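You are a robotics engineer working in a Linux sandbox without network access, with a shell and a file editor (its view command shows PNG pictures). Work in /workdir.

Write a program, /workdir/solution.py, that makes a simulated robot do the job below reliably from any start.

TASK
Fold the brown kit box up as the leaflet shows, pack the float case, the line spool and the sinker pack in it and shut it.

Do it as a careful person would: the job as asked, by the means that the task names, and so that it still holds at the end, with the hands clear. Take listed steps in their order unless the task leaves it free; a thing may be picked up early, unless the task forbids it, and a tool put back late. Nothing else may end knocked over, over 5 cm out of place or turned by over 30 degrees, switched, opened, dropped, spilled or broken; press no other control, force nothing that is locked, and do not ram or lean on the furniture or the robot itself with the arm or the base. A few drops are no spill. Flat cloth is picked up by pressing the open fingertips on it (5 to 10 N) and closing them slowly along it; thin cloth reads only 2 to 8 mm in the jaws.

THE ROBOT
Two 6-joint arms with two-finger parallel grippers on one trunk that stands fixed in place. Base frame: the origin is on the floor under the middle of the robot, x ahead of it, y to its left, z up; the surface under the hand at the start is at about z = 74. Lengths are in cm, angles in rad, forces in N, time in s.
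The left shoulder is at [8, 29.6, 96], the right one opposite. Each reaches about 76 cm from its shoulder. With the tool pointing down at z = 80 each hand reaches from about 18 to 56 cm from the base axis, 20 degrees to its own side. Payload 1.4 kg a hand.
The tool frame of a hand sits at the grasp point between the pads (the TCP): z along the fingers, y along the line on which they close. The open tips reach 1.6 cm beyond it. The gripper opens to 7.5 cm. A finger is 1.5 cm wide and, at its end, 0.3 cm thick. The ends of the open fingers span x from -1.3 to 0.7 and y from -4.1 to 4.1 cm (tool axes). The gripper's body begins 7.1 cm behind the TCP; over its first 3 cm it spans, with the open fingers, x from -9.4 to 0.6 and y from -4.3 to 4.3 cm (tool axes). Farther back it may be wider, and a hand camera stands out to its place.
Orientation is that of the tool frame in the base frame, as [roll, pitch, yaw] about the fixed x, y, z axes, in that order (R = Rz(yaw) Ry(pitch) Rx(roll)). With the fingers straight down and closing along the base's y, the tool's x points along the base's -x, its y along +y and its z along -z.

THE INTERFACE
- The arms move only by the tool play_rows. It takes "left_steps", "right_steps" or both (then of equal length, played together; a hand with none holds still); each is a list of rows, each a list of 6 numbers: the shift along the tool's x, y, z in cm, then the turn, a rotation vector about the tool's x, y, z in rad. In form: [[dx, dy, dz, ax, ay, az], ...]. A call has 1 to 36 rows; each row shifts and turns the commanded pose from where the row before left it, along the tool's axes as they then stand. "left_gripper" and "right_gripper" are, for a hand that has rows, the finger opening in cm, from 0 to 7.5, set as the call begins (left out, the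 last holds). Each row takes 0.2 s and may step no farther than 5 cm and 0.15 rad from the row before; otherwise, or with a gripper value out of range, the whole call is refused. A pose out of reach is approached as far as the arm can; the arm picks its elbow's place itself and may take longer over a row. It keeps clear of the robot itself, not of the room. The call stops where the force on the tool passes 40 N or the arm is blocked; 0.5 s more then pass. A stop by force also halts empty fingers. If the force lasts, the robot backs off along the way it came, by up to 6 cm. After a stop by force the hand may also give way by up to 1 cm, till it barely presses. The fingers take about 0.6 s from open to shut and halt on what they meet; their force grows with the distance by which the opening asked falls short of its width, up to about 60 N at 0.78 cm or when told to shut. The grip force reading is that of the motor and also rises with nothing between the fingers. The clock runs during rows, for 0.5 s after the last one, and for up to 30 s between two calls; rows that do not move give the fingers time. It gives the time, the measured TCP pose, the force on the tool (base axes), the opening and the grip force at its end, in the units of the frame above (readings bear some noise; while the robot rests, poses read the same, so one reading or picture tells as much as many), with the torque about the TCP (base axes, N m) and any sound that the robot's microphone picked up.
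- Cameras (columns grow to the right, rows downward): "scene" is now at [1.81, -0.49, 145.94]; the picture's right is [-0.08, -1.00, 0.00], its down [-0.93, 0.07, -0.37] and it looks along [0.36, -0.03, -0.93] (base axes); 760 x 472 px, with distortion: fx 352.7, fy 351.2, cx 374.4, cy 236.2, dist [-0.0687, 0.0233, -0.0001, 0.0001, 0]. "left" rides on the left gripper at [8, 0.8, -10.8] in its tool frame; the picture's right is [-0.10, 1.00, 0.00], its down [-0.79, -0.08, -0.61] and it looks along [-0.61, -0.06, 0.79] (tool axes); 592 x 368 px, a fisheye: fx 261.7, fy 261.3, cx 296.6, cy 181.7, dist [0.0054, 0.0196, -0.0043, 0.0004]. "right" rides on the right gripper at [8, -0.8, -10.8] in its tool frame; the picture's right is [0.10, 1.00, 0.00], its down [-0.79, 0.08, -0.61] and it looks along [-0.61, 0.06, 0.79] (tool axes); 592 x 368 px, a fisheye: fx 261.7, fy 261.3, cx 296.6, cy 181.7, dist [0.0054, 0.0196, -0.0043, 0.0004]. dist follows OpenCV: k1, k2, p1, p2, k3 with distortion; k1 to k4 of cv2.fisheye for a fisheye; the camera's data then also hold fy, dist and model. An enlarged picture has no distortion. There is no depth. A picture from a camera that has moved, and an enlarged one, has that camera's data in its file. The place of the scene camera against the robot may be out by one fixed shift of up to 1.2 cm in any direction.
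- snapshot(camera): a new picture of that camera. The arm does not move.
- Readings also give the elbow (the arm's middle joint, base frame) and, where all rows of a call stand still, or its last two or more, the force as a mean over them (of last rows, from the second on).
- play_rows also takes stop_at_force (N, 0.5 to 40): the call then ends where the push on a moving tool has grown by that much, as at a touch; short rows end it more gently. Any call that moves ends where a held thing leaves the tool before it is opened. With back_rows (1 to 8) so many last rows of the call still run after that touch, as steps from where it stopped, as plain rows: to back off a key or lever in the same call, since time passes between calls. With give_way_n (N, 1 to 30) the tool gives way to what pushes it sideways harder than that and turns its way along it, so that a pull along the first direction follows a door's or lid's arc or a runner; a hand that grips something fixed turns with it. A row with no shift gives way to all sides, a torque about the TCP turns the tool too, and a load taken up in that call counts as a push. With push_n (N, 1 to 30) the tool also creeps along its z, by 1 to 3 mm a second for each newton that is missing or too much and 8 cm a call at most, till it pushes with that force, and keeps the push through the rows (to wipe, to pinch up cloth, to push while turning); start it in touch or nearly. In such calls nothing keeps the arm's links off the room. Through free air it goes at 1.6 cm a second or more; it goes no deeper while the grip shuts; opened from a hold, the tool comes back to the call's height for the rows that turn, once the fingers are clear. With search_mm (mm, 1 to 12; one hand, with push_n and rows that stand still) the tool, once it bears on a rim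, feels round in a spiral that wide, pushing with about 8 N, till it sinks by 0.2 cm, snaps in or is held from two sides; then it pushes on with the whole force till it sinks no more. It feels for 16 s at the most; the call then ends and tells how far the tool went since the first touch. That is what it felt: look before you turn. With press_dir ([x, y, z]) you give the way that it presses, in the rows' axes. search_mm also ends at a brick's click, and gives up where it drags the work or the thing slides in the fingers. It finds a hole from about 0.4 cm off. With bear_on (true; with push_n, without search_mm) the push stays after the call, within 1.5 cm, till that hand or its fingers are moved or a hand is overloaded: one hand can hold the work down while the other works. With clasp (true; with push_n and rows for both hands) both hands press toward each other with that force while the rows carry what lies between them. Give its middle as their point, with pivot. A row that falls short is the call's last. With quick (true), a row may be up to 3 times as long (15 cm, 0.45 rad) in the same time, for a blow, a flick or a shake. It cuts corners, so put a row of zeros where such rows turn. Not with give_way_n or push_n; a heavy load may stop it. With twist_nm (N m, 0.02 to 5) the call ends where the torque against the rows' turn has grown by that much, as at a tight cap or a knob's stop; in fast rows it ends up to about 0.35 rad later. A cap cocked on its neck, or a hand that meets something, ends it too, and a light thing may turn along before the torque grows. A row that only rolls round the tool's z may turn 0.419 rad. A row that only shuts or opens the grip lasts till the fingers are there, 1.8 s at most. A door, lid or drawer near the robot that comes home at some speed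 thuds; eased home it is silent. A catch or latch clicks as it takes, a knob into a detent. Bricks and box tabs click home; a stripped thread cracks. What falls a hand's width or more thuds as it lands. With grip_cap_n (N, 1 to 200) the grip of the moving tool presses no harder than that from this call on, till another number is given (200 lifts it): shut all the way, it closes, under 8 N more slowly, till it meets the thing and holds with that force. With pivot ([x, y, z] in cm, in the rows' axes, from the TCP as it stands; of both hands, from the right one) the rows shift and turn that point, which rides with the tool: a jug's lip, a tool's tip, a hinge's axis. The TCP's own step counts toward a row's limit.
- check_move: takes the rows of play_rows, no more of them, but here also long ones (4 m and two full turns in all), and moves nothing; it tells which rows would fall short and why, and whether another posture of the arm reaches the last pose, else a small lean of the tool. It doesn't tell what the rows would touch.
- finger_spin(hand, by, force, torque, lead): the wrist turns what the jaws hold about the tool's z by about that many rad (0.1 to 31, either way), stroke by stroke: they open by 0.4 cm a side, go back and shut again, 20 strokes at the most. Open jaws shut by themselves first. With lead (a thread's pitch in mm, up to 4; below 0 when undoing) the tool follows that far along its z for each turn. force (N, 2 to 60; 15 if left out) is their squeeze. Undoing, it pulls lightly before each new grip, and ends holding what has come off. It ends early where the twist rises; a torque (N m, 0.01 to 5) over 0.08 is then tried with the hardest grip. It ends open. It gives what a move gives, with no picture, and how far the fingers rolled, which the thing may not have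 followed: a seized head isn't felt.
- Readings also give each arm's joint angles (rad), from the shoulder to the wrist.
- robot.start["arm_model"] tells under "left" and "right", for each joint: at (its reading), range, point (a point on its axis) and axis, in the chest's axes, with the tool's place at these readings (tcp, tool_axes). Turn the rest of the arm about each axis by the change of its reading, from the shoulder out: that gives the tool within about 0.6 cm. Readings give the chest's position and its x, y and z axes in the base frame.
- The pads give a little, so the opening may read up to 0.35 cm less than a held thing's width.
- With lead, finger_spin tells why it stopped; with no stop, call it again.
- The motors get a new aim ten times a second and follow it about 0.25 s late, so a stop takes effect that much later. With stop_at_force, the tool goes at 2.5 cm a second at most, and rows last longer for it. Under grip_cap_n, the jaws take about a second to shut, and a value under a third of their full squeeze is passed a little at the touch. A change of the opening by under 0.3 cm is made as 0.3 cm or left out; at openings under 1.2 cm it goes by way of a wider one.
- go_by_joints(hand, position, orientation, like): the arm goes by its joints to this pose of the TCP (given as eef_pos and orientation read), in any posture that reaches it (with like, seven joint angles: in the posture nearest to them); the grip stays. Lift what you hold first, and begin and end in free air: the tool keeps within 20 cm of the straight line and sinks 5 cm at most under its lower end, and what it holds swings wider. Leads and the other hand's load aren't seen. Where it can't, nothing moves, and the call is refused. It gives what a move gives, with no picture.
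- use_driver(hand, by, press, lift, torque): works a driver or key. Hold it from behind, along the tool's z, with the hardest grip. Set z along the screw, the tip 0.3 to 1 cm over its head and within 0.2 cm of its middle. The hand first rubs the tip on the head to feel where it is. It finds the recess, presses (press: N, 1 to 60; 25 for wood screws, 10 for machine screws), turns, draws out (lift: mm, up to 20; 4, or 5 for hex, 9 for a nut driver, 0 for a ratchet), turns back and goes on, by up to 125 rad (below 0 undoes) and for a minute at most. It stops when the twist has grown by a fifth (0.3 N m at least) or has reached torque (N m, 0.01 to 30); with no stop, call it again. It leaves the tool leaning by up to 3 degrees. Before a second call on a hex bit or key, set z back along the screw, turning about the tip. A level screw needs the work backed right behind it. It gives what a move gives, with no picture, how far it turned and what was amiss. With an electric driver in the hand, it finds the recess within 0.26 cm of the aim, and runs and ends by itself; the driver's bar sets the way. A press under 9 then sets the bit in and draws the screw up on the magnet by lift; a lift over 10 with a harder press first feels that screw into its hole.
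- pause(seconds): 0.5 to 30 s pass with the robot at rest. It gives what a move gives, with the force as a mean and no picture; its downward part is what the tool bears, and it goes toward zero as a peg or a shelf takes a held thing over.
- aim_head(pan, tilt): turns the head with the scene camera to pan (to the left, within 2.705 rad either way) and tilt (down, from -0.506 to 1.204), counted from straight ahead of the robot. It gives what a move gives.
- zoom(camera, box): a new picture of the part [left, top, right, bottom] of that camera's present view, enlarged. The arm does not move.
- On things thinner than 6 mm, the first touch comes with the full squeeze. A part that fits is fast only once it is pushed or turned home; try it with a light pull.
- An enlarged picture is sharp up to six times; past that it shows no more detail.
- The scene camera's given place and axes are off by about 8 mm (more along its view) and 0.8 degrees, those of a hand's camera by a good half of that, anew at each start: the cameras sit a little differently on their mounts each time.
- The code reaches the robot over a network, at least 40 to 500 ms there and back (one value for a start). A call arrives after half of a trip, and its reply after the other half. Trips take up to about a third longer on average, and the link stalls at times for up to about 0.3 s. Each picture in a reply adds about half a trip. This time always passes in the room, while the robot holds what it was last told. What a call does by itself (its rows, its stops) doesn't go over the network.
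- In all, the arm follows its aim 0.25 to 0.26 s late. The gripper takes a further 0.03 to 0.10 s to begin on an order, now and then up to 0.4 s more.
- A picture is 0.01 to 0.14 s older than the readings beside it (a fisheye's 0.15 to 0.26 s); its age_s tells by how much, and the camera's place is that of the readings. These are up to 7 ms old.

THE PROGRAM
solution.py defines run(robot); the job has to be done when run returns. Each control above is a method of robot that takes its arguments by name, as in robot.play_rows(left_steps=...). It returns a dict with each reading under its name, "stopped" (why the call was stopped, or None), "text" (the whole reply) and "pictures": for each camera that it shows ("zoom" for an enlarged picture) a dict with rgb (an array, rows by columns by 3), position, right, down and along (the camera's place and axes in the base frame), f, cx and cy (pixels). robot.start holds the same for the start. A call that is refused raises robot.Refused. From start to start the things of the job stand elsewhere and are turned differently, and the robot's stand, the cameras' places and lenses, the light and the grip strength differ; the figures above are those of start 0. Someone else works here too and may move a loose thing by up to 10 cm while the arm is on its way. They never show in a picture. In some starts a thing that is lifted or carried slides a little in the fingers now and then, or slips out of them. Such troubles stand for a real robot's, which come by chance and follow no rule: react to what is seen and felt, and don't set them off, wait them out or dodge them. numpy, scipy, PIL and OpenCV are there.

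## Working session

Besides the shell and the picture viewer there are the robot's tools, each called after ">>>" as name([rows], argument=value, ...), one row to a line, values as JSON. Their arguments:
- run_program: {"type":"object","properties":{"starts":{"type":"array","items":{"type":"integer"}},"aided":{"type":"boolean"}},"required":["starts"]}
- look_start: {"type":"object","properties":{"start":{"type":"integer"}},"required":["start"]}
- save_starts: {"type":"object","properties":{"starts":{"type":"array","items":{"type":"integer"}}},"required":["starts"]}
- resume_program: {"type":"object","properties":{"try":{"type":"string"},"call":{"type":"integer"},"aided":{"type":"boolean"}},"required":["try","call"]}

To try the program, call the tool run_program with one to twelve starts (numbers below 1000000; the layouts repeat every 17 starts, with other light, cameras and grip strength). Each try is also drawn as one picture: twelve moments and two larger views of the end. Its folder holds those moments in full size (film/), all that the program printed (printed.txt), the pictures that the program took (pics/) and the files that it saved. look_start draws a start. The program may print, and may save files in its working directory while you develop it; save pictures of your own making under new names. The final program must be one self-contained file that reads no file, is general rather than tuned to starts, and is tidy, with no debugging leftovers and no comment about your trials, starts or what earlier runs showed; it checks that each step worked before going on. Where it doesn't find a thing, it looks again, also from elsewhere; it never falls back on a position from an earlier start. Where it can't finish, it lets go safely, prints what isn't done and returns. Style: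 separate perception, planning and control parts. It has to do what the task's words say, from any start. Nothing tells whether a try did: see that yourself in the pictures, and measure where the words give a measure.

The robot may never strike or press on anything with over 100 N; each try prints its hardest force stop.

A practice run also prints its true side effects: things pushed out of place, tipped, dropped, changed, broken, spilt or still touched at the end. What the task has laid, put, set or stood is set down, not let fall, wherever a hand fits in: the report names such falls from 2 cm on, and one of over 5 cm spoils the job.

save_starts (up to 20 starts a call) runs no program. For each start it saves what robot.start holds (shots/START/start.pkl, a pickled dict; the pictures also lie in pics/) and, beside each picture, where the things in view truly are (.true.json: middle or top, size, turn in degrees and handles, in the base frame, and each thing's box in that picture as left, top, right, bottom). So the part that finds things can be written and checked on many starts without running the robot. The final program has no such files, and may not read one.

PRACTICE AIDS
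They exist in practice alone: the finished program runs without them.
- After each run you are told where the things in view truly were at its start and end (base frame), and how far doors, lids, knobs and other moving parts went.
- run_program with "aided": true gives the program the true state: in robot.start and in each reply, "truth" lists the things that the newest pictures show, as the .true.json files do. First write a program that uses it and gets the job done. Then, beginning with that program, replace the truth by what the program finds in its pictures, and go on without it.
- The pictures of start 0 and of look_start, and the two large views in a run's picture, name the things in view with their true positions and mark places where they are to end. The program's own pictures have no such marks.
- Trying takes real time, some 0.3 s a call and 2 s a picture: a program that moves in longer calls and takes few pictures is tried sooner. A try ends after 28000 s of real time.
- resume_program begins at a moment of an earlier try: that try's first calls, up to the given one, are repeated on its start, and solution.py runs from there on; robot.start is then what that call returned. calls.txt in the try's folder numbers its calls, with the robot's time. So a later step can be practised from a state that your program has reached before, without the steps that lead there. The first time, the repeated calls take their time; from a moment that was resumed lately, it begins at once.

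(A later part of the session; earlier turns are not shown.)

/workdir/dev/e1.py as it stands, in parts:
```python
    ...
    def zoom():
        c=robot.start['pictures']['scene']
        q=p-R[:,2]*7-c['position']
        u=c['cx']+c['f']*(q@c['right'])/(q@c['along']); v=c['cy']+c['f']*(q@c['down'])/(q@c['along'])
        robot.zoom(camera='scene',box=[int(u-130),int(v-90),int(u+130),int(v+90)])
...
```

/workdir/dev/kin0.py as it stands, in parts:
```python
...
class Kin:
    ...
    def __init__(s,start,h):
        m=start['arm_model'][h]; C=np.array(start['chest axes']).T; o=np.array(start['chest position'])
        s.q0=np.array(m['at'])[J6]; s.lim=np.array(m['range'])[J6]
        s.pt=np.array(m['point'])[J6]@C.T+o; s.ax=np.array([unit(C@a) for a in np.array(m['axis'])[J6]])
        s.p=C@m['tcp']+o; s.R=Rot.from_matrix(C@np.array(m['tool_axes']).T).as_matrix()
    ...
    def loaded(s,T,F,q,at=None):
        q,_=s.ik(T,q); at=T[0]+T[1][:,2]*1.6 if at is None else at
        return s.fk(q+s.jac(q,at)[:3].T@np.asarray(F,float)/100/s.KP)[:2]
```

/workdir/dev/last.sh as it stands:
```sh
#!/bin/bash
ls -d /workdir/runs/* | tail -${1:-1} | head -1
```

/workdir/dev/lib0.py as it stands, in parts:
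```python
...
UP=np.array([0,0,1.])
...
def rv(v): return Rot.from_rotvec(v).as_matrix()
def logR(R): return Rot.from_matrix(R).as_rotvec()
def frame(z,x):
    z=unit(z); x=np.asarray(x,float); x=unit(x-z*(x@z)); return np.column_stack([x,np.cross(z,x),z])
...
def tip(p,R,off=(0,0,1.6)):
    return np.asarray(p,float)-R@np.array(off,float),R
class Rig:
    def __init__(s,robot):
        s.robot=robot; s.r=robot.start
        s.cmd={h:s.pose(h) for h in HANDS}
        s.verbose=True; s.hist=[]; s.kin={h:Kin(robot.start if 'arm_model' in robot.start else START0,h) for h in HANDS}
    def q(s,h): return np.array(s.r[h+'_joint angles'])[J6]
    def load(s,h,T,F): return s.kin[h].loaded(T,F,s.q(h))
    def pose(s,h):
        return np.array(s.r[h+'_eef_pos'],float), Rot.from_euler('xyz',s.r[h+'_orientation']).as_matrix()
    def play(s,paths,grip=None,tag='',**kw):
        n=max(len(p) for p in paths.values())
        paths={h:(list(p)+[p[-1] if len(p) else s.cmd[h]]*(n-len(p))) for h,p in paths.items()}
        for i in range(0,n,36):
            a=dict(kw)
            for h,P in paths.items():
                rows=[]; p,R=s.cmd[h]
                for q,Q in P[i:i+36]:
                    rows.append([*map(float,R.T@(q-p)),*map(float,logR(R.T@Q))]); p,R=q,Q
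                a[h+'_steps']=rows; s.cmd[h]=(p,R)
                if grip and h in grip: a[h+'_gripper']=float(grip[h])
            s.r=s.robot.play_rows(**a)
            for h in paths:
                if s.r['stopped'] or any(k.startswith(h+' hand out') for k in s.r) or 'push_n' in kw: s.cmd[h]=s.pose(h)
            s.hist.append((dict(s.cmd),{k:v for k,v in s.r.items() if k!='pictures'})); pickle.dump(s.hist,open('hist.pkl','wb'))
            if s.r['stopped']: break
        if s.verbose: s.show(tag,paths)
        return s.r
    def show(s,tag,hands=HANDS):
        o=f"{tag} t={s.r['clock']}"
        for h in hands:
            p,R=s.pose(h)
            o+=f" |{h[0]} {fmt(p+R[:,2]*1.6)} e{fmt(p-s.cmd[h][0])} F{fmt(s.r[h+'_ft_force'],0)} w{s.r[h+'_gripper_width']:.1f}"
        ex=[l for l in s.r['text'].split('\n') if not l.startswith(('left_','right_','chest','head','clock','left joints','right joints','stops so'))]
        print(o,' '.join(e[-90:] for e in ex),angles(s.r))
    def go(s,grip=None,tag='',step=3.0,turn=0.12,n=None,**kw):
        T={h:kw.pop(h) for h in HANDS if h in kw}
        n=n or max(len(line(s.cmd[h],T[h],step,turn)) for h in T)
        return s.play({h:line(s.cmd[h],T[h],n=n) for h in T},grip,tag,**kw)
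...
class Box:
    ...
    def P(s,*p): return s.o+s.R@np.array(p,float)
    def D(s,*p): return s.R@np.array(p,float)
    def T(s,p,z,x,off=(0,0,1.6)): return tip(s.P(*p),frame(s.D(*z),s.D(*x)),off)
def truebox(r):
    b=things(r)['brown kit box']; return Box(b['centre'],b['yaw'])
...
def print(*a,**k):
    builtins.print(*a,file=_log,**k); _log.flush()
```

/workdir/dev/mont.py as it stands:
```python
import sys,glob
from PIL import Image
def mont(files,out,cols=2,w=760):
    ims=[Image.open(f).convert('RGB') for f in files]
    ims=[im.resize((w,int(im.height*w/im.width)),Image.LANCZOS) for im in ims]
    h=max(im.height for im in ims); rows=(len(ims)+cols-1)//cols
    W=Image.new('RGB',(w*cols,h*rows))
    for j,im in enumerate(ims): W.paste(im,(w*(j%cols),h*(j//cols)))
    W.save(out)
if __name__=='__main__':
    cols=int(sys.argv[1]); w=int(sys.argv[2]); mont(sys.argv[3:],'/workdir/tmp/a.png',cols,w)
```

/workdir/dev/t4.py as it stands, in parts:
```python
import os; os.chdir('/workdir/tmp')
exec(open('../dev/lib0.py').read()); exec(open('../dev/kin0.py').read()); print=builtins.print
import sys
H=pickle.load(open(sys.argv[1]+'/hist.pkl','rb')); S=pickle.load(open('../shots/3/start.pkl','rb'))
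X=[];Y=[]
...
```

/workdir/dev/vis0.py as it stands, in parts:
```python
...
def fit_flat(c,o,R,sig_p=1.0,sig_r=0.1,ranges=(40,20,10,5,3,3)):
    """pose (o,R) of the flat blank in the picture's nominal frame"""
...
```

>>> run_program(starts=[3], aided=true)

```text
start 3: the program ran to its end; ended at 104 s after 54 calls; force stops 0; side effects: none; picture: runs/012_start3/film.png
truly, at the start (base frame, cm): brown kit box middle [42.4, -0.3, 74.1], turned 169.0 degrees; float case middle [44.1, 27.2, 74.9], turned 6.0 degrees; brown kit box inside top [42.4, -0.4, 74.3], turned 169.0 degrees; line spool middle [57.7, 24.4, 74.8], turned -103.0 degrees; sinker pack middle [47.7, -41.4, 74.9], turned -96.0 degrees; brown kit box right back ear middle [29.3, -8.5, 74.1], turned to 0.0 degrees (shut 90.0, open 0.0); brown kit box back wall middle [40.3, -10.8, 74.1], turned to -0.0 degrees (shut 90.0, open 0.0); brown kit box right lid wing middle [28.2, -19.1, 74.1], turned to 0.0 degrees (shut 90.0, open 0.0); brown kit box right side middle [31.4, 2.0, 74.1], turned to 0.0 degrees (shut 90.0, open 0.0); brown kit box lid middle [38.2, -20.8, 74.1], turned to 0.0 degrees (shut 90.0, open 0.0); brown kit box left back ear middle [51.3, -13.0, 74.1], turned to 0.0 degrees (shut 90.0, open 0.0); brown kit box left lid wing middle [48.1, -23.1, 74.1], turned to 0.0 degrees (shut 90.0, open 0.0); brown kit box lid flap middle [36.3, -30.3, 74.1], turned to 0.0 degrees (shut 90.0, open 0.0); brown kit box left side middle [53.4, -2.5, 74.1], turned to 0.0 degrees (shut 90.0, open 0.0); brown kit box right front ear middle [33.6, 12.5, 74.1], turned to -0.0 degrees (shut 90.0, open 0.0); brown kit box front wall middle [44.5, 10.2, 74.1], turned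 to -0.0 degrees (shut 90.0, open 0.0)
truly, at the end (base frame, cm): brown kit box middle [34.8, 0.1, 74.2], turned 176.0 degrees; float case middle [44.1, 27.2, 74.9], turned 6.0 degrees; brown kit box inside top [34.7, -0.1, 74.3], turned 176.0 degrees; line spool middle [57.7, 24.4, 74.8], turned -103.0 degrees; sinker pack middle [47.7, -41.4, 74.9], turned -96.0 degrees; brown kit box back wall middle [34.0, -10.6, 74.2], turned to -0.0 degrees (shut 90.0, open 0.0); brown kit box right front ear middle [24.3, 11.6, 74.2], turned to 0.0 degrees (shut 90.0, open 0.0); brown kit box right side middle [23.6, 0.9, 74.2], turned to 0.0 degrees (shut 90.0, open 0.0); brown kit box right back ear middle [22.8, -9.8, 74.2], turned to 0.0 degrees (shut 90.0, open 0.0); brown kit box lid middle [33.3, -20.8, 74.1], turned to 0.0 degrees (shut 90.0, open 0.0); brown kit box front wall middle [35.5, 10.8, 74.2], turned to 0.0 degrees (shut 90.0, open 0.0); brown kit box left back ear middle [45.2, -11.3, 74.2], turned to 0.0 degrees (shut 90.0, open 0.0); brown kit box right lid wing middle [23.1, -20.4, 74.2], turned to 0.0 degrees (shut 90.0, open 0.0); brown kit box wall top middle [35.7, 13.7, 74.2], turned to 0.0 degrees (shut 90.0, open 0.0); brown kit box left side middle [45.9, -0.7, 74.2], turned to 0.0 degrees (shut 90.0, open 0.0); brown kit box inner wall middle [35.9, 16.5, 74.2], turned to 0.0 degrees (shut 90.0, open 0.0)
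truly, parts that move: brown kit box right back ear turns from 90 (shut) to 0 (open) degrees: 0 at the start, 0 to 0 on the way, 0 at the end; brown kit box back wall turns from 90 (shut) to 0 (open) degrees: -0 at the start, -0.1 to -0 on the way, -0 at the end; brown kit box right lid wing turns from 90 (shut) to 0 (open) degrees: 0 at the start, 0 to 0 on the way, 0 at the end; brown kit box right side turns from 90 (shut) to 0 (open) degrees: 0 at the start, 0 to 0 on the way, 0 at the end; brown kit box lid turns from 90 (shut) to 0 (open) degrees: 0 at the start, 0 to 0 on the way, 0 at the end; brown kit box left back ear turns from 90 (shut) to 0 (open) degrees: 0 at the start, 0 to 0 on the way, 0 at the end; brown kit box left lid wing turns from 90 (shut) to 0 (open) degrees: 0 at the start, 0 to 0 on the way, 0 at the end; brown kit box lid flap turns from 90 (shut) to 0 (open) degrees: 0 at the start, 0 to 0 on the way, 0 at the end
```

```bash
cd /workdir; D=$(dev/last.sh); cut -c1-160 $D/log.txt
```

```text
[38.3  0.  74. ]
[36.8  0.  74. ]
[35.9  0.1 74. ]
[35.4  0.1 74. ]
[35.1  0.1 74. ]
[34.8  0.1 74. ]
above t=36.3 |l [21.8 5.1 77.0] e[0.0 0.0 0.0] F[0 0 -0] w0.0 |r [31.7 -7.2 77.2] e[0.2 -2.5 0.2] F[1 -1 -0] w0.0 arm can: row 5 (row 5: the arm would meet the 
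down t=37.1 |l [21.7 5.1 77.0] e[0.0 0.0 0.0] F[-0 -1 -1] w0.0 |r [31.4 -7.5 76.5] e[2.1 -0.4 4.0] F[-1 -0 -0] w0.0 arm can: row 1 (row 1: the arm would meet th
13,-1.3 t=38.0 |l [21.7 5.1 77.0] e[0.0 0.0 0.0] F[1 0 -0] w0.0 arm can: row 1 (row 1: the arm would meet the robot's body; short by 1.4 cm and 0.017 rad)  B[34
12.8,0 t=38.7 |l [21.7 5.1 77.0] e[0.0 0.0 0.0] F[0 -0 -1] w0.0 arm can: row 1 (row 1: the arm would meet the robot's body; short by 1.0 cm and 0.017 rad)  B[34
12.5,1 t=39.5 |l [21.8 5.2 77.0] e[0.0 0.0 0.0] F[-1 -0 1] w0.0 arm can: row 1 (row 1: the arm would meet the robot's body; short by 0.6 cm and 0.017 rad)  B[34
15.5,0 t=40.3 |l [21.8 5.2 77.0] e[0.0 0.0 0.0] F[0 0 1] w0.0 arm can: row 1 (row 1: the arm would meet the robot's body; short by 1.3 cm and 0.017 rad)  B[34.8
13,-1.3 t=41.1 |l [21.8 5.2 77.0] e[0.0 0.0 0.0] F[0 -0 -0] w0.0 arm can: row 1 (row 1: the arm would meet the robot's body; short by 1.4 cm and 0.017 rad)  B[3
12.5,1 t=41.9 |l [21.8 5.2 77.0] e[0.0 0.0 0.0] F[-0 -0 -0] w0.0 arm can: row 1 (row 1: the arm would meet the robot's body; short by 0.7 cm and 0.017 rad)  B[3
12,2 t=43.0 |l [23.1 4.9 76.1] e[0.0 -0.0 0.1] F[1 -1 1] w0.0   B[34.8 0.1 74.2]176/0
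14.5,0.5 t=43.8 |l [22.9 4.9 76.0] e[0.0 0.0 0.0] F[-0 -1 0] w0.0 e arm can: row 1 (row 1: the arm would meet the robot's body; short by 0.7 cm and 0.0 rad)  B[
12,1.5 t=45.2 |l [23.0 4.9 75.9] e[-0.2 -0.0 0.4] F[0 1 -0] w0.0   B[34.8 0.1 74.2]176/0
11,2.5 t=46.4 |l [23.9 5.1 76.7] e[-0.2 0.2 0.2] F[0 -0 -1] w0.0   B[34.8 0.1 74.2]176/0
14,1.5 t=47.3 |l [22.7 5.0 76.4] e[0.0 0.0 0.0] F[1 -0 -0] w0.0 e arm can: row 2 (row 2: the arm would meet the robot's body; short by 0.8 cm and 0.0 rad)  B[34
11,2.2 t=48.5 |l [24.1 4.9 76.3] e[0.0 0.1 0.0] F[-1 -0 0] w0.0   B[34.8 0.1 74.2]176/0
10,3 t=49.7 |l [25.0 4.9 76.8] e[-0.1 0.1 -0.2] F[0 -0 -0] w0.0   B[34.8 0.1 74.2]176/0
14,2 t=50.9 |l [22.6 5.0 76.3] e[0.0 0.0 0.0] F[0 -0 0] w0.0 e arm can: row 3 (row 3: the arm would meet the robot's body; short by 1.3 cm and 0.0 rad)  B[34.8 
9,3 t=52.0 |l [26.1 4.7 77.2] e[0.0 0.0 0.2] F[-0 0 1] w0.0   B[34.8 0.1 74.2]176/0
13,2.5 t=53.2 |l [22.5 4.9 76.6] e[0.0 0.0 0.0] F[0 1 0] w0.0 e arm can: row 3 (row 3: the arm would meet the robot's body; short by 0.3 cm and 0.0 rad)  B[34.8
8,3 t=54.4 |l [27.1 4.7 77.1] e[-0.1 0.0 0.1] F[-1 2 0] w0.0   B[34.8 0.1 74.2]176/0
13,3 t=55.5 |l [22.3 5.0 76.9] e[0.2 0.0 -0.1] F[1 0 -2] w0.0   B[34.8 0.1 74.2]176/0
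7,2.8 t=56.7 |l [28.2 4.6 77.0] e[0.1 0.1 0.1] F[-1 0 -0] w0.0   B[34.8 0.1 74.2]176/0
12,3 t=57.9 |l [23.3 5.0 76.9] e[0.2 0.1 -0.1] F[0 -1 -0] w0.0   B[34.8 0.1 74.2]176/0
6,2.5 t=59.1 |l [29.2 4.5 76.7] e[0.1 0.0 0.1] F[-2 1 0] w0.0   B[34.8 0.1 74.2]176/0
12,3 t=60.3 |l [23.2 5.0 77.0] e[0.1 0.1 -0.0] F[1 -1 -1] w0.0   B[34.8 0.1 74.2]176/0
5,2 t=61.4 |l [30.2 4.5 76.2] e[0.1 0.0 0.1] F[-0 1 1] w0.0   B[34.8 0.1 74.2]176/0
12,3 t=62.6 |l [23.2 5.0 76.9] e[0.1 0.1 -0.1] F[1 -1 -1] w0.0   B[34.8 0.1 74.2]176/0
pause t=73.3 |l [23.1 5.0 76.9] e[0.0 0.1 -0.1] F[0 -0 -1] w0.0 |r [31.4 -7.6 76.5] e[2.1 -0.4 4.0] F[0 -0 0] w0.0   B[34.8 0.1 74.2]176/0
pause t=103.8 |l [23.1 5.1 76.9] e[-0.0 0.2 -0.1] F[0 0 -0] w0.0 |r [31.4 -7.6 76.4] e[2.1 -0.5 4.0] F[-1 1 -0] w0.0   B[34.8 0.1 74.2]176/0
```

```bash
cd /workdir; python3 - <<'EOF'
import pickle
S=pickle.load(open('shots/3/start.pkl','rb'))
open('dev/start0.py','w').write('START0='+repr({k:S[k] for k in ('arm_model','chest axes','chest position')})+'\n')
s=open('dev/lib0.py').read()
s=s.replace("""            for h in paths:
                if s.r['stopped'] or any(k.startswith(h+' hand out') for k in s.r) or 'push_n' in kw: s.cmd[h]=s.pose(h)""","""            for h in paths:
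                if s.r['stopped'] or any(k.startswith(h+' hand out') for k in s.r) or 'push_n' in kw: s.cmd[h]=s.pose(h)""")
s=s.replace("e[-90:] for e in ex","e.replace('out of reach, approached as far as the arm can','OOR') for e in ex")
open('dev/lib0.py','w').write(s)
EOF
cat > dev/e6.py <<'EOF'
def run(robot):
    g=Rig(robot); B=truebox(robot.start); print(list(robot.start))
    xl=(0,-1,0); xr=(0,1,0)
    zr=(0.1,-1.1,-1); zl=(0.25,0.7,-1)
    g.go(right=B.T((0,7,3),zr,xr),left=B.T((15,-6,3),zl,xl),tag='above')
    g.go(right=g.load('right',B.T((0,7,0.7),zr,xr),-8*UP),left=B.T((15,-6,-1.5),zl,xl),step=1,tag='down')
    for u,z in ((13,-1.5),(12.7,-0.5),(12.5,0.5),(14.5,-0.5),(13,-1.3),(12.3,0.5),(11.7,1.5),(14.5,0.5),(11.7,0.5),(10.8,2),(14,1),(11,1.5),(10,2.7),(14,2),(9,3),(13,2.5),(8,3),(13,3),(7,2.8),(12,3),(6,2.5),(12,3),(5,2),(12,3)):
        g.go(left=B.T((u,-6,z),zl,xl),n=3,tag=f'{u},{z}')
        if g.r['stopped'] or 'out of reach' in g.r['text']: return
    robot.snapshot(camera='left')
    g.r=robot.pause(seconds=10); g.show('pause')
    g.r=robot.pause(seconds=30); g.show('pause')
EOF
cat dev/lib0.py dev/start0.py dev/kin0.py dev/vis0.py dev/e6.py > solution.py
```

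```text
(no output)
```

>>> resume_program(try="012_start3", call=24, aided=true)

```text
start 3: the program ran to its end; ended at 108 s after 29 calls; force stops 0; side effects: kit box is still touched; kit box back is still touched; picture: runs/013_start3/film.png
truly, at the start (base frame, cm): brown kit box middle [42.4, -0.3, 74.1], turned 169.0 degrees; float case middle [44.1, 27.2, 74.9], turned 6.0 degrees; brown kit box inside top [42.4, -0.4, 74.3], turned 169.0 degrees; line spool middle [57.7, 24.4, 74.8], turned -103.0 degrees; sinker pack middle [47.7, -41.4, 74.9], turned -96.0 degrees; brown kit box right back ear middle [29.3, -8.5, 74.1], turned to 0.0 degrees (shut 90.0, open 0.0); brown kit box back wall middle [40.3, -10.8, 74.1], turned to -0.0 degrees (shut 90.0, open 0.0); brown kit box right lid wing middle [28.2, -19.1, 74.1], turned to 0.0 degrees (shut 90.0, open 0.0); brown kit box right side middle [31.4, 2.0, 74.1], turned to 0.0 degrees (shut 90.0, open 0.0); brown kit box lid middle [38.2, -20.8, 74.1], turned to 0.0 degrees (shut 90.0, open 0.0); brown kit box left back ear middle [51.3, -13.0, 74.1], turned to 0.0 degrees (shut 90.0, open 0.0); brown kit box left lid wing middle [48.1, -23.1, 74.1], turned to 0.0 degrees (shut 90.0, open 0.0); brown kit box lid flap middle [36.3, -30.3, 74.1], turned to 0.0 degrees (shut 90.0, open 0.0); brown kit box left side middle [53.4, -2.5, 74.1], turned to 0.0 degrees (shut 90.0, open 0.0); brown kit box right front ear middle [33.6, 12.5, 74.1], turned to -0.0 degrees (shut 90.0, open 0.0); brown kit box front wall middle [44.5, 10.2, 74.1], turned to -0.0 degrees (shut 90.0, open 0.0)
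truly, at the end (base frame, cm): brown kit box middle [35.5, 0.1, 74.1], turned 173.0 degrees; float case middle [44.1, 27.2, 74.9], turned 6.0 degrees; brown kit box inside top [35.5, -0.1, 74.3], turned 173.0 degrees; line spool middle [57.7, 24.4, 74.8], turned -103.0 degrees; sinker pack middle [47.7, -41.4, 74.9], turned -96.0 degrees; brown kit box back wall middle [34.3, -10.6, 74.1], turned to 0.0 degrees (shut 90.0, open 0.0); brown kit box right front ear middle [25.6, 12.0, 74.2], turned to 0.0 degrees (shut 90.0, open 0.0); brown kit box right side middle [24.4, 1.3, 74.1], turned to -0.0 degrees (shut 90.0, open 0.0); brown kit box left back ear middle [45.4, -11.8, 74.2], turned to 0.2 degrees (shut 90.0, open 0.0); brown kit box right back ear middle [23.2, -9.3, 74.2], turned to 0.6 degrees (shut 90.0, open 0.0); brown kit box lid middle [33.1, -20.7, 74.1], turned to -0.0 degrees (shut 90.0, open 0.0); brown kit box front wall middle [36.7, 10.7, 74.2], turned to -0.0 degrees (shut 90.0, open 0.0); brown kit box left side middle [46.6, -1.2, 74.2], turned to 0.1 degrees (shut 90.0, open 0.0); brown kit box wall top middle [37.1, 13.6, 74.1], turned to 0.0 degrees (shut 90.0, open 0.0); brown kit box left lid wing middle [43.2, -22.2, 74.2], turned to 0.1 degrees (shut 90.0, open 0.0); brown kit box right lid wing middle [23.0, -19.9, 74.2], turned to 0.0 degrees (shut 90.0, open 0.0)
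truly, parts that move: brown kit box right back ear turns from 90 (shut) to 0 (open) degrees: 0 at the start, 0 to 0.6 on the way, 0.6 at the end; brown kit box back wall turns from 90 (shut) to 0 (open) degrees: -0 at the start, -0.1 to 0.3 on the way, 0 at the end; brown kit box right lid wing turns from 90 (shut) to 0 (open) degrees: 0 at the start, 0 to 0 on the way, 0 at the end; brown kit box right side turns from 90 (shut) to 0 (open) degrees: 0 at the start, -2.4 to 0.5 on the way, -0 at the end; brown kit box lid turns from 90 (shut) to 0 (open) degrees: 0 at the start, 0 to 0 on the way, -0 at the end; brown kit box left back ear turns from 90 (shut) to 0 (open) degrees: 0 at the start, 0 to 0.3 on the way, 0.2 at the end; brown kit box left lid wing turns from 90 (shut) to 0 (open) degrees: 0 at the start, 0 to 0.1 on the way, 0.1 at the end; brown kit box lid flap turns from 90 (shut) to 0 (open) degrees: 0 at the start, 0 to 0 on the way, 0 at the end
```

```bash
cd /workdir; D=$(dev/last.sh); cut -c1-260 $D/log.txt
```

```text
['stopped', 'text', 'clock', 'left_eef_pos', 'left_orientation', 'left_ft_force', 'left_moment', 'left_gripper_width', 'left_finger_force', 'left_joint angles', 'left_elbow', 'right_eef_pos', 'right_orientation', 'right_ft_force', 'right_moment', 'right_grippe
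above t=36.2 |l [20.3 6.9 77.1] e[0.1 -0.2 0.1] F[1 -0 -1] w0.0 |r [34.5 -7.1 77.2] e[0.2 -0.2 0.2] F[0 1 1] w0.0   B[34.8 0.1 74.2]176/0
down t=38.0 |l [20.2 6.9 72.9] e[-0.0 -0.3 0.4] F[-1 0 2] w0.0 |r [33.6 -8.0 74.6] e[1.1 0.9 2.2] F[-2 -5 14] w0.0  rs=-2 rbe=1 B[34.8 0.1 74.2]176/0
13,-1.5 t=39.1 |l [20.5 7.1 72.8] e[-1.7 0.1 0.3] F[-3 1 0] w0.0  rs=-2 rbe=1 B[35.0 0.1 74.2]175/0
12.7,-0.5 t=40.3 |l [21.3 7.0 73.6] e[-1.2 0.0 0.1] F[-1 -0 0] w0.0  rbe=1 B[35.3 0.0 74.1]174/0
12.5,0.5 t=41.5 |l [21.9 6.7 74.6] e[-0.8 -0.2 0.1] F[0 -1 -1] w0.0  rbe=1 B[35.4 0.0 74.1]174/0
14.5,-0.5 t=42.7 |l [20.7 6.8 73.8] e[-0.1 -0.3 0.3] F[-0 -0 -0] w0.0  rbe=1 B[35.4 0.0 74.2]174/0
13,-1.3 t=43.8 |l [21.3 6.6 73.3] e[-0.9 -0.3 0.6] F[-3 0 4] w0.0  rs=-2 rbe=1 B[35.4 0.0 74.2]174/0
12.3,0.5 t=45.2 |l [22.1 6.6 74.7] e[-0.8 -0.3 0.2] F[0 1 -1] w0.0  rbe=1 B[35.5 -0.1 74.1]173/0
11.7,1.5 t=46.4 |l [23.1 6.5 75.8] e[-0.5 -0.4 0.2] F[-0 0 -0] w0.0  rbe=1 B[35.5 0.0 74.1]173/0
14.5,0.5 t=47.5 |l [20.7 6.8 74.7] e[-0.0 -0.3 0.2] F[1 -0 1] w0.0  rbe=1 B[35.5 0.0 74.1]173/0
11.7,0.5 t=48.7 |l [23.4 6.6 74.9] e[-0.1 -0.3 0.4] F[-1 1 0] w0.0  rbe=1 B[35.5 0.0 74.2]173/0
10.8,2 t=49.9 |l [24.3 6.6 76.1] e[-0.2 -0.2 0.1] F[-0 0 -1] w0.0  rbe=1 B[35.5 0.0 74.2]173/0
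14,1 t=51.0 |l [21.3 6.7 75.2] e[0.0 -0.3 0.2] F[1 0 1] w0.0  rbe=1 B[35.5 0.0 74.2]173/0
11,1.5 t=52.2 |l [24.3 6.6 75.8] e[0.0 -0.3 0.3] F[-1 1 -0] w0.0  rbe=1 B[35.5 0.0 74.2]173/0
10,2.7 t=53.4 |l [25.2 6.7 76.7] e[-0.1 -0.1 -0.0] F[0 0 -0] w0.0  rbe=1 B[35.5 0.0 74.2]173/0
14,2 t=54.6 |l [21.2 6.8 76.3] e[-0.0 -0.3 0.3] F[0 0 -1] w0.0  rbe=1 B[35.5 0.0 74.2]173/0
9,3 t=55.9 |l [26.3 6.4 77.3] e[0.0 -0.3 0.3] F[-1 -0 0] w0.0  rbe=1 B[35.5 0.0 74.2]173/0
13,2.5 t=57.1 |l [22.3 6.7 76.8] e[0.0 -0.3 0.3] F[0 0 -0] w0.0  rbe=1 B[35.5 0.0 74.2]173/0
8,3 t=58.2 |l [27.3 6.3 77.3] e[0.0 -0.3 0.3] F[-1 -0 0] w0.0  rbe=1 B[35.5 0.0 74.2]173/0
13,3 t=59.4 |l [22.3 6.7 77.3] e[0.0 -0.3 0.3] F[2 1 1] w0.0  rbe=1 B[35.5 0.0 74.1]173/0
7,2.8 t=60.6 |l [28.2 6.3 77.2] e[-0.1 -0.2 0.4] F[-2 1 0] w0.0  rbe=1 B[35.5 0.0 74.1]173/0
12,3 t=61.8 |l [23.3 6.6 77.2] e[0.1 -0.3 0.2] F[1 -0 -1] w0.0  rbe=1 B[35.5 0.0 74.1]173/0
6,2.5 t=63.0 |l [29.3 6.2 77.0] e[0.1 -0.3 0.5] F[-1 1 0] w0.0  rbe=1 B[35.5 0.0 74.1]173/0
12,3 t=64.1 |l [23.2 6.7 77.3] e[-0.0 -0.2 0.3] F[2 0 -0] w0.0  rbe=1 B[35.5 0.0 74.1]173/0
5,2 t=65.3 |l [30.3 6.2 76.4] e[0.1 -0.3 0.4] F[-2 0 1] w0.0  rbe=1 B[35.5 0.0 74.1]173/0
12,3 t=66.5 |l [23.3 6.7 77.2] e[0.0 -0.2 0.2] F[1 -0 -1] w0.0  rbe=1 B[35.5 0.0 74.1]173/0
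pause t=77.1 |l [23.3 6.7 77.3] e[0.0 -0.2 0.2] F[-0 -0 -1] w0.0 |r [34.0 -7.6 74.6] e[1.5 1.3 2.2] F[-1 -1 9] w0.0  rbe=1 B[35.5 0.0 74.1]173/0
pause t=107.7 |l [23.2 6.7 77.3] e[-0.0 -0.2 0.3] F[0 0 -0] w0.0 |r [34.1 -7.5 74.6] e[1.6 1.4 2.2] F[-1 -1 8] w0.0  rbe=1 B[35.5 0.1 74.1]173/0
```

```bash
cd /workdir; cat > dev/e7.py <<'EOF'
def localbox(g,h,B):
    c=g.robot.snapshot(camera=h)['pictures'][h]
    o,R,q=fit_flat(c,B.o,B.R); print('fit',o-B.o,np.degrees(logR(R@B.R.T)),q['n'],B.R.T@(c['position']-o))
    N=Box((0,0),0); N.o,N.R=o,R; return N
def run(robot):
    g=Rig(robot); B=truebox(robot.start)
    g.go(right=(np.array([30,-35,100.]),g.cmd['right'][1]),left=B.T((10.7,-1,6),(0,0.15,-1),(0,-1,0)),grip={'left':7.0},tag='above')
    B=localbox(g,'left',B)
    def S(uA,z,tilt,w,F=0):
        R=rv(B.D(0,-1,0)*np.radians(tilt))@frame(B.D(0,0.15,-1),B.D(0,-1,0))
        a=B.P(uA,-1,z)
        return g.kin['left'].loaded(tip(a+R[:,1]*np.sign(R[:,1]@B.D(1,0,0))*w/2,R),-F*UP,g.q('left'),a)
    g.go(left=S(7.1,1.5,-4,7),tag='low')
    B=localbox(g,'left',B)
    g.go(left=S(7.1,0,-4,7,3),n=4,tag='press')
    g.go(left=S(7.1,0,-4,7,10),n=3,tag='press')
    w=6.3
    g.go(left=S(7.4,0,-4,w,20),n=3,grip={'left':w},tag='close'); localbox(g,'left',B)
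    for t in (-2,0,2,4,6,9,13,18,24):
        if g.r['left_finger_force']<7: w-=0.3
        g.go(left=S(7.4,0,t,6.3,20),n=2,grip={'left':w},tag=f't{t}'); print(g.r['left_finger_force'],g.r['left_moment'])
        if t<10: robot.zoom(camera='left',box=[195,125,295,187])
    g.go(left=S(7.4,0,24,6.3,20),n=3,grip={'left':7.0},tag='open')
EOF
cat dev/lib0.py dev/start0.py dev/kin0.py dev/vis0.py dev/e7.py > solution.py
```

```text
(no output)
```

>>> run_program(starts=[3], aided=true)

```text
start 3: the program ran to its end; ended at 21 s after 24 calls; force stops 0; side effects: kit box is still touched; picture: runs/014_start3/film.png
truly, at the start (base frame, cm): brown kit box middle [42.4, -0.3, 74.1], turned 169.0 degrees; float case middle [44.1, 27.2, 74.9], turned 6.0 degrees; brown kit box inside top [42.4, -0.4, 74.3], turned 169.0 degrees; line spool middle [57.7, 24.4, 74.8], turned -103.0 degrees; sinker pack middle [47.7, -41.4, 74.9], turned -96.0 degrees; brown kit box right back ear middle [29.3, -8.5, 74.1], turned to 0.0 degrees (shut 90.0, open 0.0); brown kit box back wall middle [40.3, -10.8, 74.1], turned to -0.0 degrees (shut 90.0, open 0.0); brown kit box right lid wing middle [28.2, -19.1, 74.1], turned to 0.0 degrees (shut 90.0, open 0.0); brown kit box right side middle [31.4, 2.0, 74.1], turned to 0.0 degrees (shut 90.0, open 0.0); brown kit box lid middle [38.2, -20.8, 74.1], turned to 0.0 degrees (shut 90.0, open 0.0); brown kit box left back ear middle [51.3, -13.0, 74.1], turned to 0.0 degrees (shut 90.0, open 0.0); brown kit box left lid wing middle [48.1, -23.1, 74.1], turned to 0.0 degrees (shut 90.0, open 0.0); brown kit box lid flap middle [36.3, -30.3, 74.1], turned to 0.0 degrees (shut 90.0, open 0.0); brown kit box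 left side middle [53.4, -2.5, 74.1], turned to 0.0 degrees (shut 90.0, open 0.0); brown kit box right front ear middle [33.6, 12.5, 74.1], turned to -0.0 degrees (shut 90.0, open 0.0); brown kit box front wall middle [44.5, 10.2, 74.1], turned to -0.0 degrees (shut 90.0, open 0.0)
truly, at the end (base frame, cm): brown kit box middle [42.4, -0.2, 74.1], turned 169.0 degrees; float case middle [44.1, 27.2, 74.9], turned 6.0 degrees; brown kit box inside top [42.3, -0.4, 74.3], turned 169.0 degrees; line spool middle [57.7, 24.4, 74.8], turned -103.0 degrees; sinker pack middle [47.7, -41.4, 74.9], turned -96.0 degrees; brown kit box right side middle [31.4, 2.0, 74.2], turned to 0.0 degrees (shut 90.0, open 0.0); brown kit box right front ear middle [33.5, 12.6, 74.2], turned to 0.0 degrees (shut 90.0, open 0.0); brown kit box right back ear middle [29.3, -8.4, 74.2], turned to 0.0 degrees (shut 90.0, open 0.0); brown kit box front wall middle [44.5, 10.3, 74.2], turned to 0.0 degrees (shut 90.0, open 0.0); brown kit box wall top middle [45.1, 13.1, 74.2], turned to -0.0 degrees (shut 90.0, open 0.0); brown kit box back wall middle [40.2, -10.7, 74.1], turned to 0.0 degrees (shut 90.0, open 0.0); brown kit box inner wall middle [45.7, 15.9, 74.2], turned to -0.0 degrees (shut 90.0, open 0.0); brown kit box left side middle [53.4, -2.4, 74.2], turned to 0.0 degrees (shut 90.0, open 0.0); brown kit box right lid wing middle [28.2, -19.0, 74.2], turned to 0.0 degrees (shut 90.0, open 0.0); brown kit box left front ear middle [55.5, 8.1, 74.2], turned to 0.0 degrees (shut 90.0, open 0.0); brown kit box lid middle [38.2, -20.7, 74.1], turned to -0.0 degrees (shut 90.0, open 0.0)
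truly, parts that move: brown kit box right back ear turns from 90 (shut) to 0 (open) degrees: 0 at the start, 0 to 0 on the way, 0 at the end; brown kit box back wall turns from 90 (shut) to 0 (open) degrees: -0 at the start, -0 to -0 on the way, 0 at the end; brown kit box right lid wing turns from 90 (shut) to 0 (open) degrees: 0 at the start, 0 to 0 on the way, 0 at the end; brown kit box right side turns from 90 (shut) to 0 (open) degrees: 0 at the start, 0 to 0 on the way, 0 at the end; brown kit box lid turns from 90 (shut) to 0 (open) degrees: 0 at the start, 0 to 0 on the way, -0 at the end; brown kit box left back ear turns from 90 (shut) to 0 (open) degrees: 0 at the start, 0 to 0 on the way, 0 at the end; brown kit box left lid wing turns from 90 (shut) to 0 (open) degrees: 0 at the start, 0 to 0 on the way, 0 at the end; brown kit box lid flap turns from 90 (shut) to 0 (open) degrees: 0 at the start, 0 to 0 on the way, 0 at the end
```

```bash
cd /workdir; D=$(dev/last.sh); cut -c1-160 $D/log.txt;  python3 dev/mont.py 6 250 $(ls $D/pics/*zoom.png | tail -6)
```

```text
above t=4.0 |l [32.1 2.8 80.1] e[0.0 0.1 0.1] F[-1 1 0] w7.0 |r [30.1 -35.1 98.4] e[0.0 -0.1 -0.0] F[-1 -0 1] w7.5   B[42.4 -0.3 74.1]169/0
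fit [ 0.02 -0.01  0.44] [-0.84  0.48  0.86] 174 [  9.96 -10.8   16.77]
low t=5.1 |l [32.2 2.3 76.0] e[0.0 -0.2 0.3] F[-0 0 0] w7.0   B[42.4 -0.3 74.1]169/0
fit [-0.06  0.26  0.04] [-0.15 -0.24  0.47] 160 [ 10.4  -10.36  12.59]
press t=6.6 |l [31.6 2.9 74.4] e[0.3 -0.4 0.9] F[1 1 7] w7.0   B[42.4 -0.3 74.1]169/0
press t=7.7 |l [31.4 3.0 74.3] e[2.0 -1.7 2.2] F[2 -2 11] w7.0   B[42.4 -0.3 74.1]169/0
close t=8.9 |l [31.0 3.2 74.1] e[4.1 -3.5 3.8] F[3 -1 19] w6.3   B[42.3 -0.2 74.1]169/0
fit [-0.35  0.23 -0.3 ] [ 0.38  0.81 -0.03] 143 [ 10.78 -10.77  11.09]
t-2 t=10.0 |l [31.2 3.3 74.1] e[4.0 -3.2 3.7] F[-1 -0 20] w6.0   B[42.3 -0.2 74.1]169/0
0.1 [-0.07, -0.63, -0.01]
t0 t=11.1 |l [31.3 3.2 74.3] e[3.8 -3.0 3.7] F[-1 -1 20] w5.7   B[42.3 -0.2 74.1]169/0
0.2 [-0.02, -0.63, -0.01]
t2 t=12.2 |l [31.4 3.2 74.3] e[3.5 -2.7 3.7] F[-1 -1 20] w5.4   B[42.2 -0.2 74.1]169/0
0.0 [-0.01, -0.56, 0.01]
t4 t=13.2 |l [31.6 3.2 74.4] e[3.2 -2.5 3.7] F[-1 1 19] w5.0   B[42.2 -0.2 74.1]169/0
0.0 [-0.04, -0.52, -0.05]
t6 t=14.3 |l [31.7 3.2 74.5] e[3.0 -2.3 3.7] F[-2 0 19] w4.7   B[42.2 -0.2 74.1]169/0
0.0 [-0.03, -0.52, -0.06]
t9 t=15.4 |l [31.9 3.1 74.6] e[2.6 -2.0 3.8] F[-0 -0 17] w4.4   B[42.2 -0.2 74.1]169/0
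0.0 [-0.05, -0.41, 0.01]
t13 t=16.4 |l [32.1 3.0 74.8] e[1.9 -1.5 3.9] F[-0 -0 17] w4.1   B[42.1 -0.2 74.1]169/0
0.0 [0.03, -0.34, -0.01]
t18 t=17.4 |l [32.3 3.0 74.9] e[1.1 -1.0 4.1] F[-1 -1 20] w3.8   B[42.1 -0.2 74.1]169/0
0.1 [-0.01, -0.43, 0.05]
t24 t=18.4 |l [32.4 3.0 75.1] e[-0.1 -0.3 4.7] F[-1 0 17] w3.8   B[42.1 -0.2 74.1]169/0
0.2 [0.04, -0.24, 0.0]
open t=20.6 |l [31.2 3.5 76.2] e[-1.2 0.1 5.7] F[-2 0 3] w7.0   B[42.4 -0.2 74.1]169/0
```

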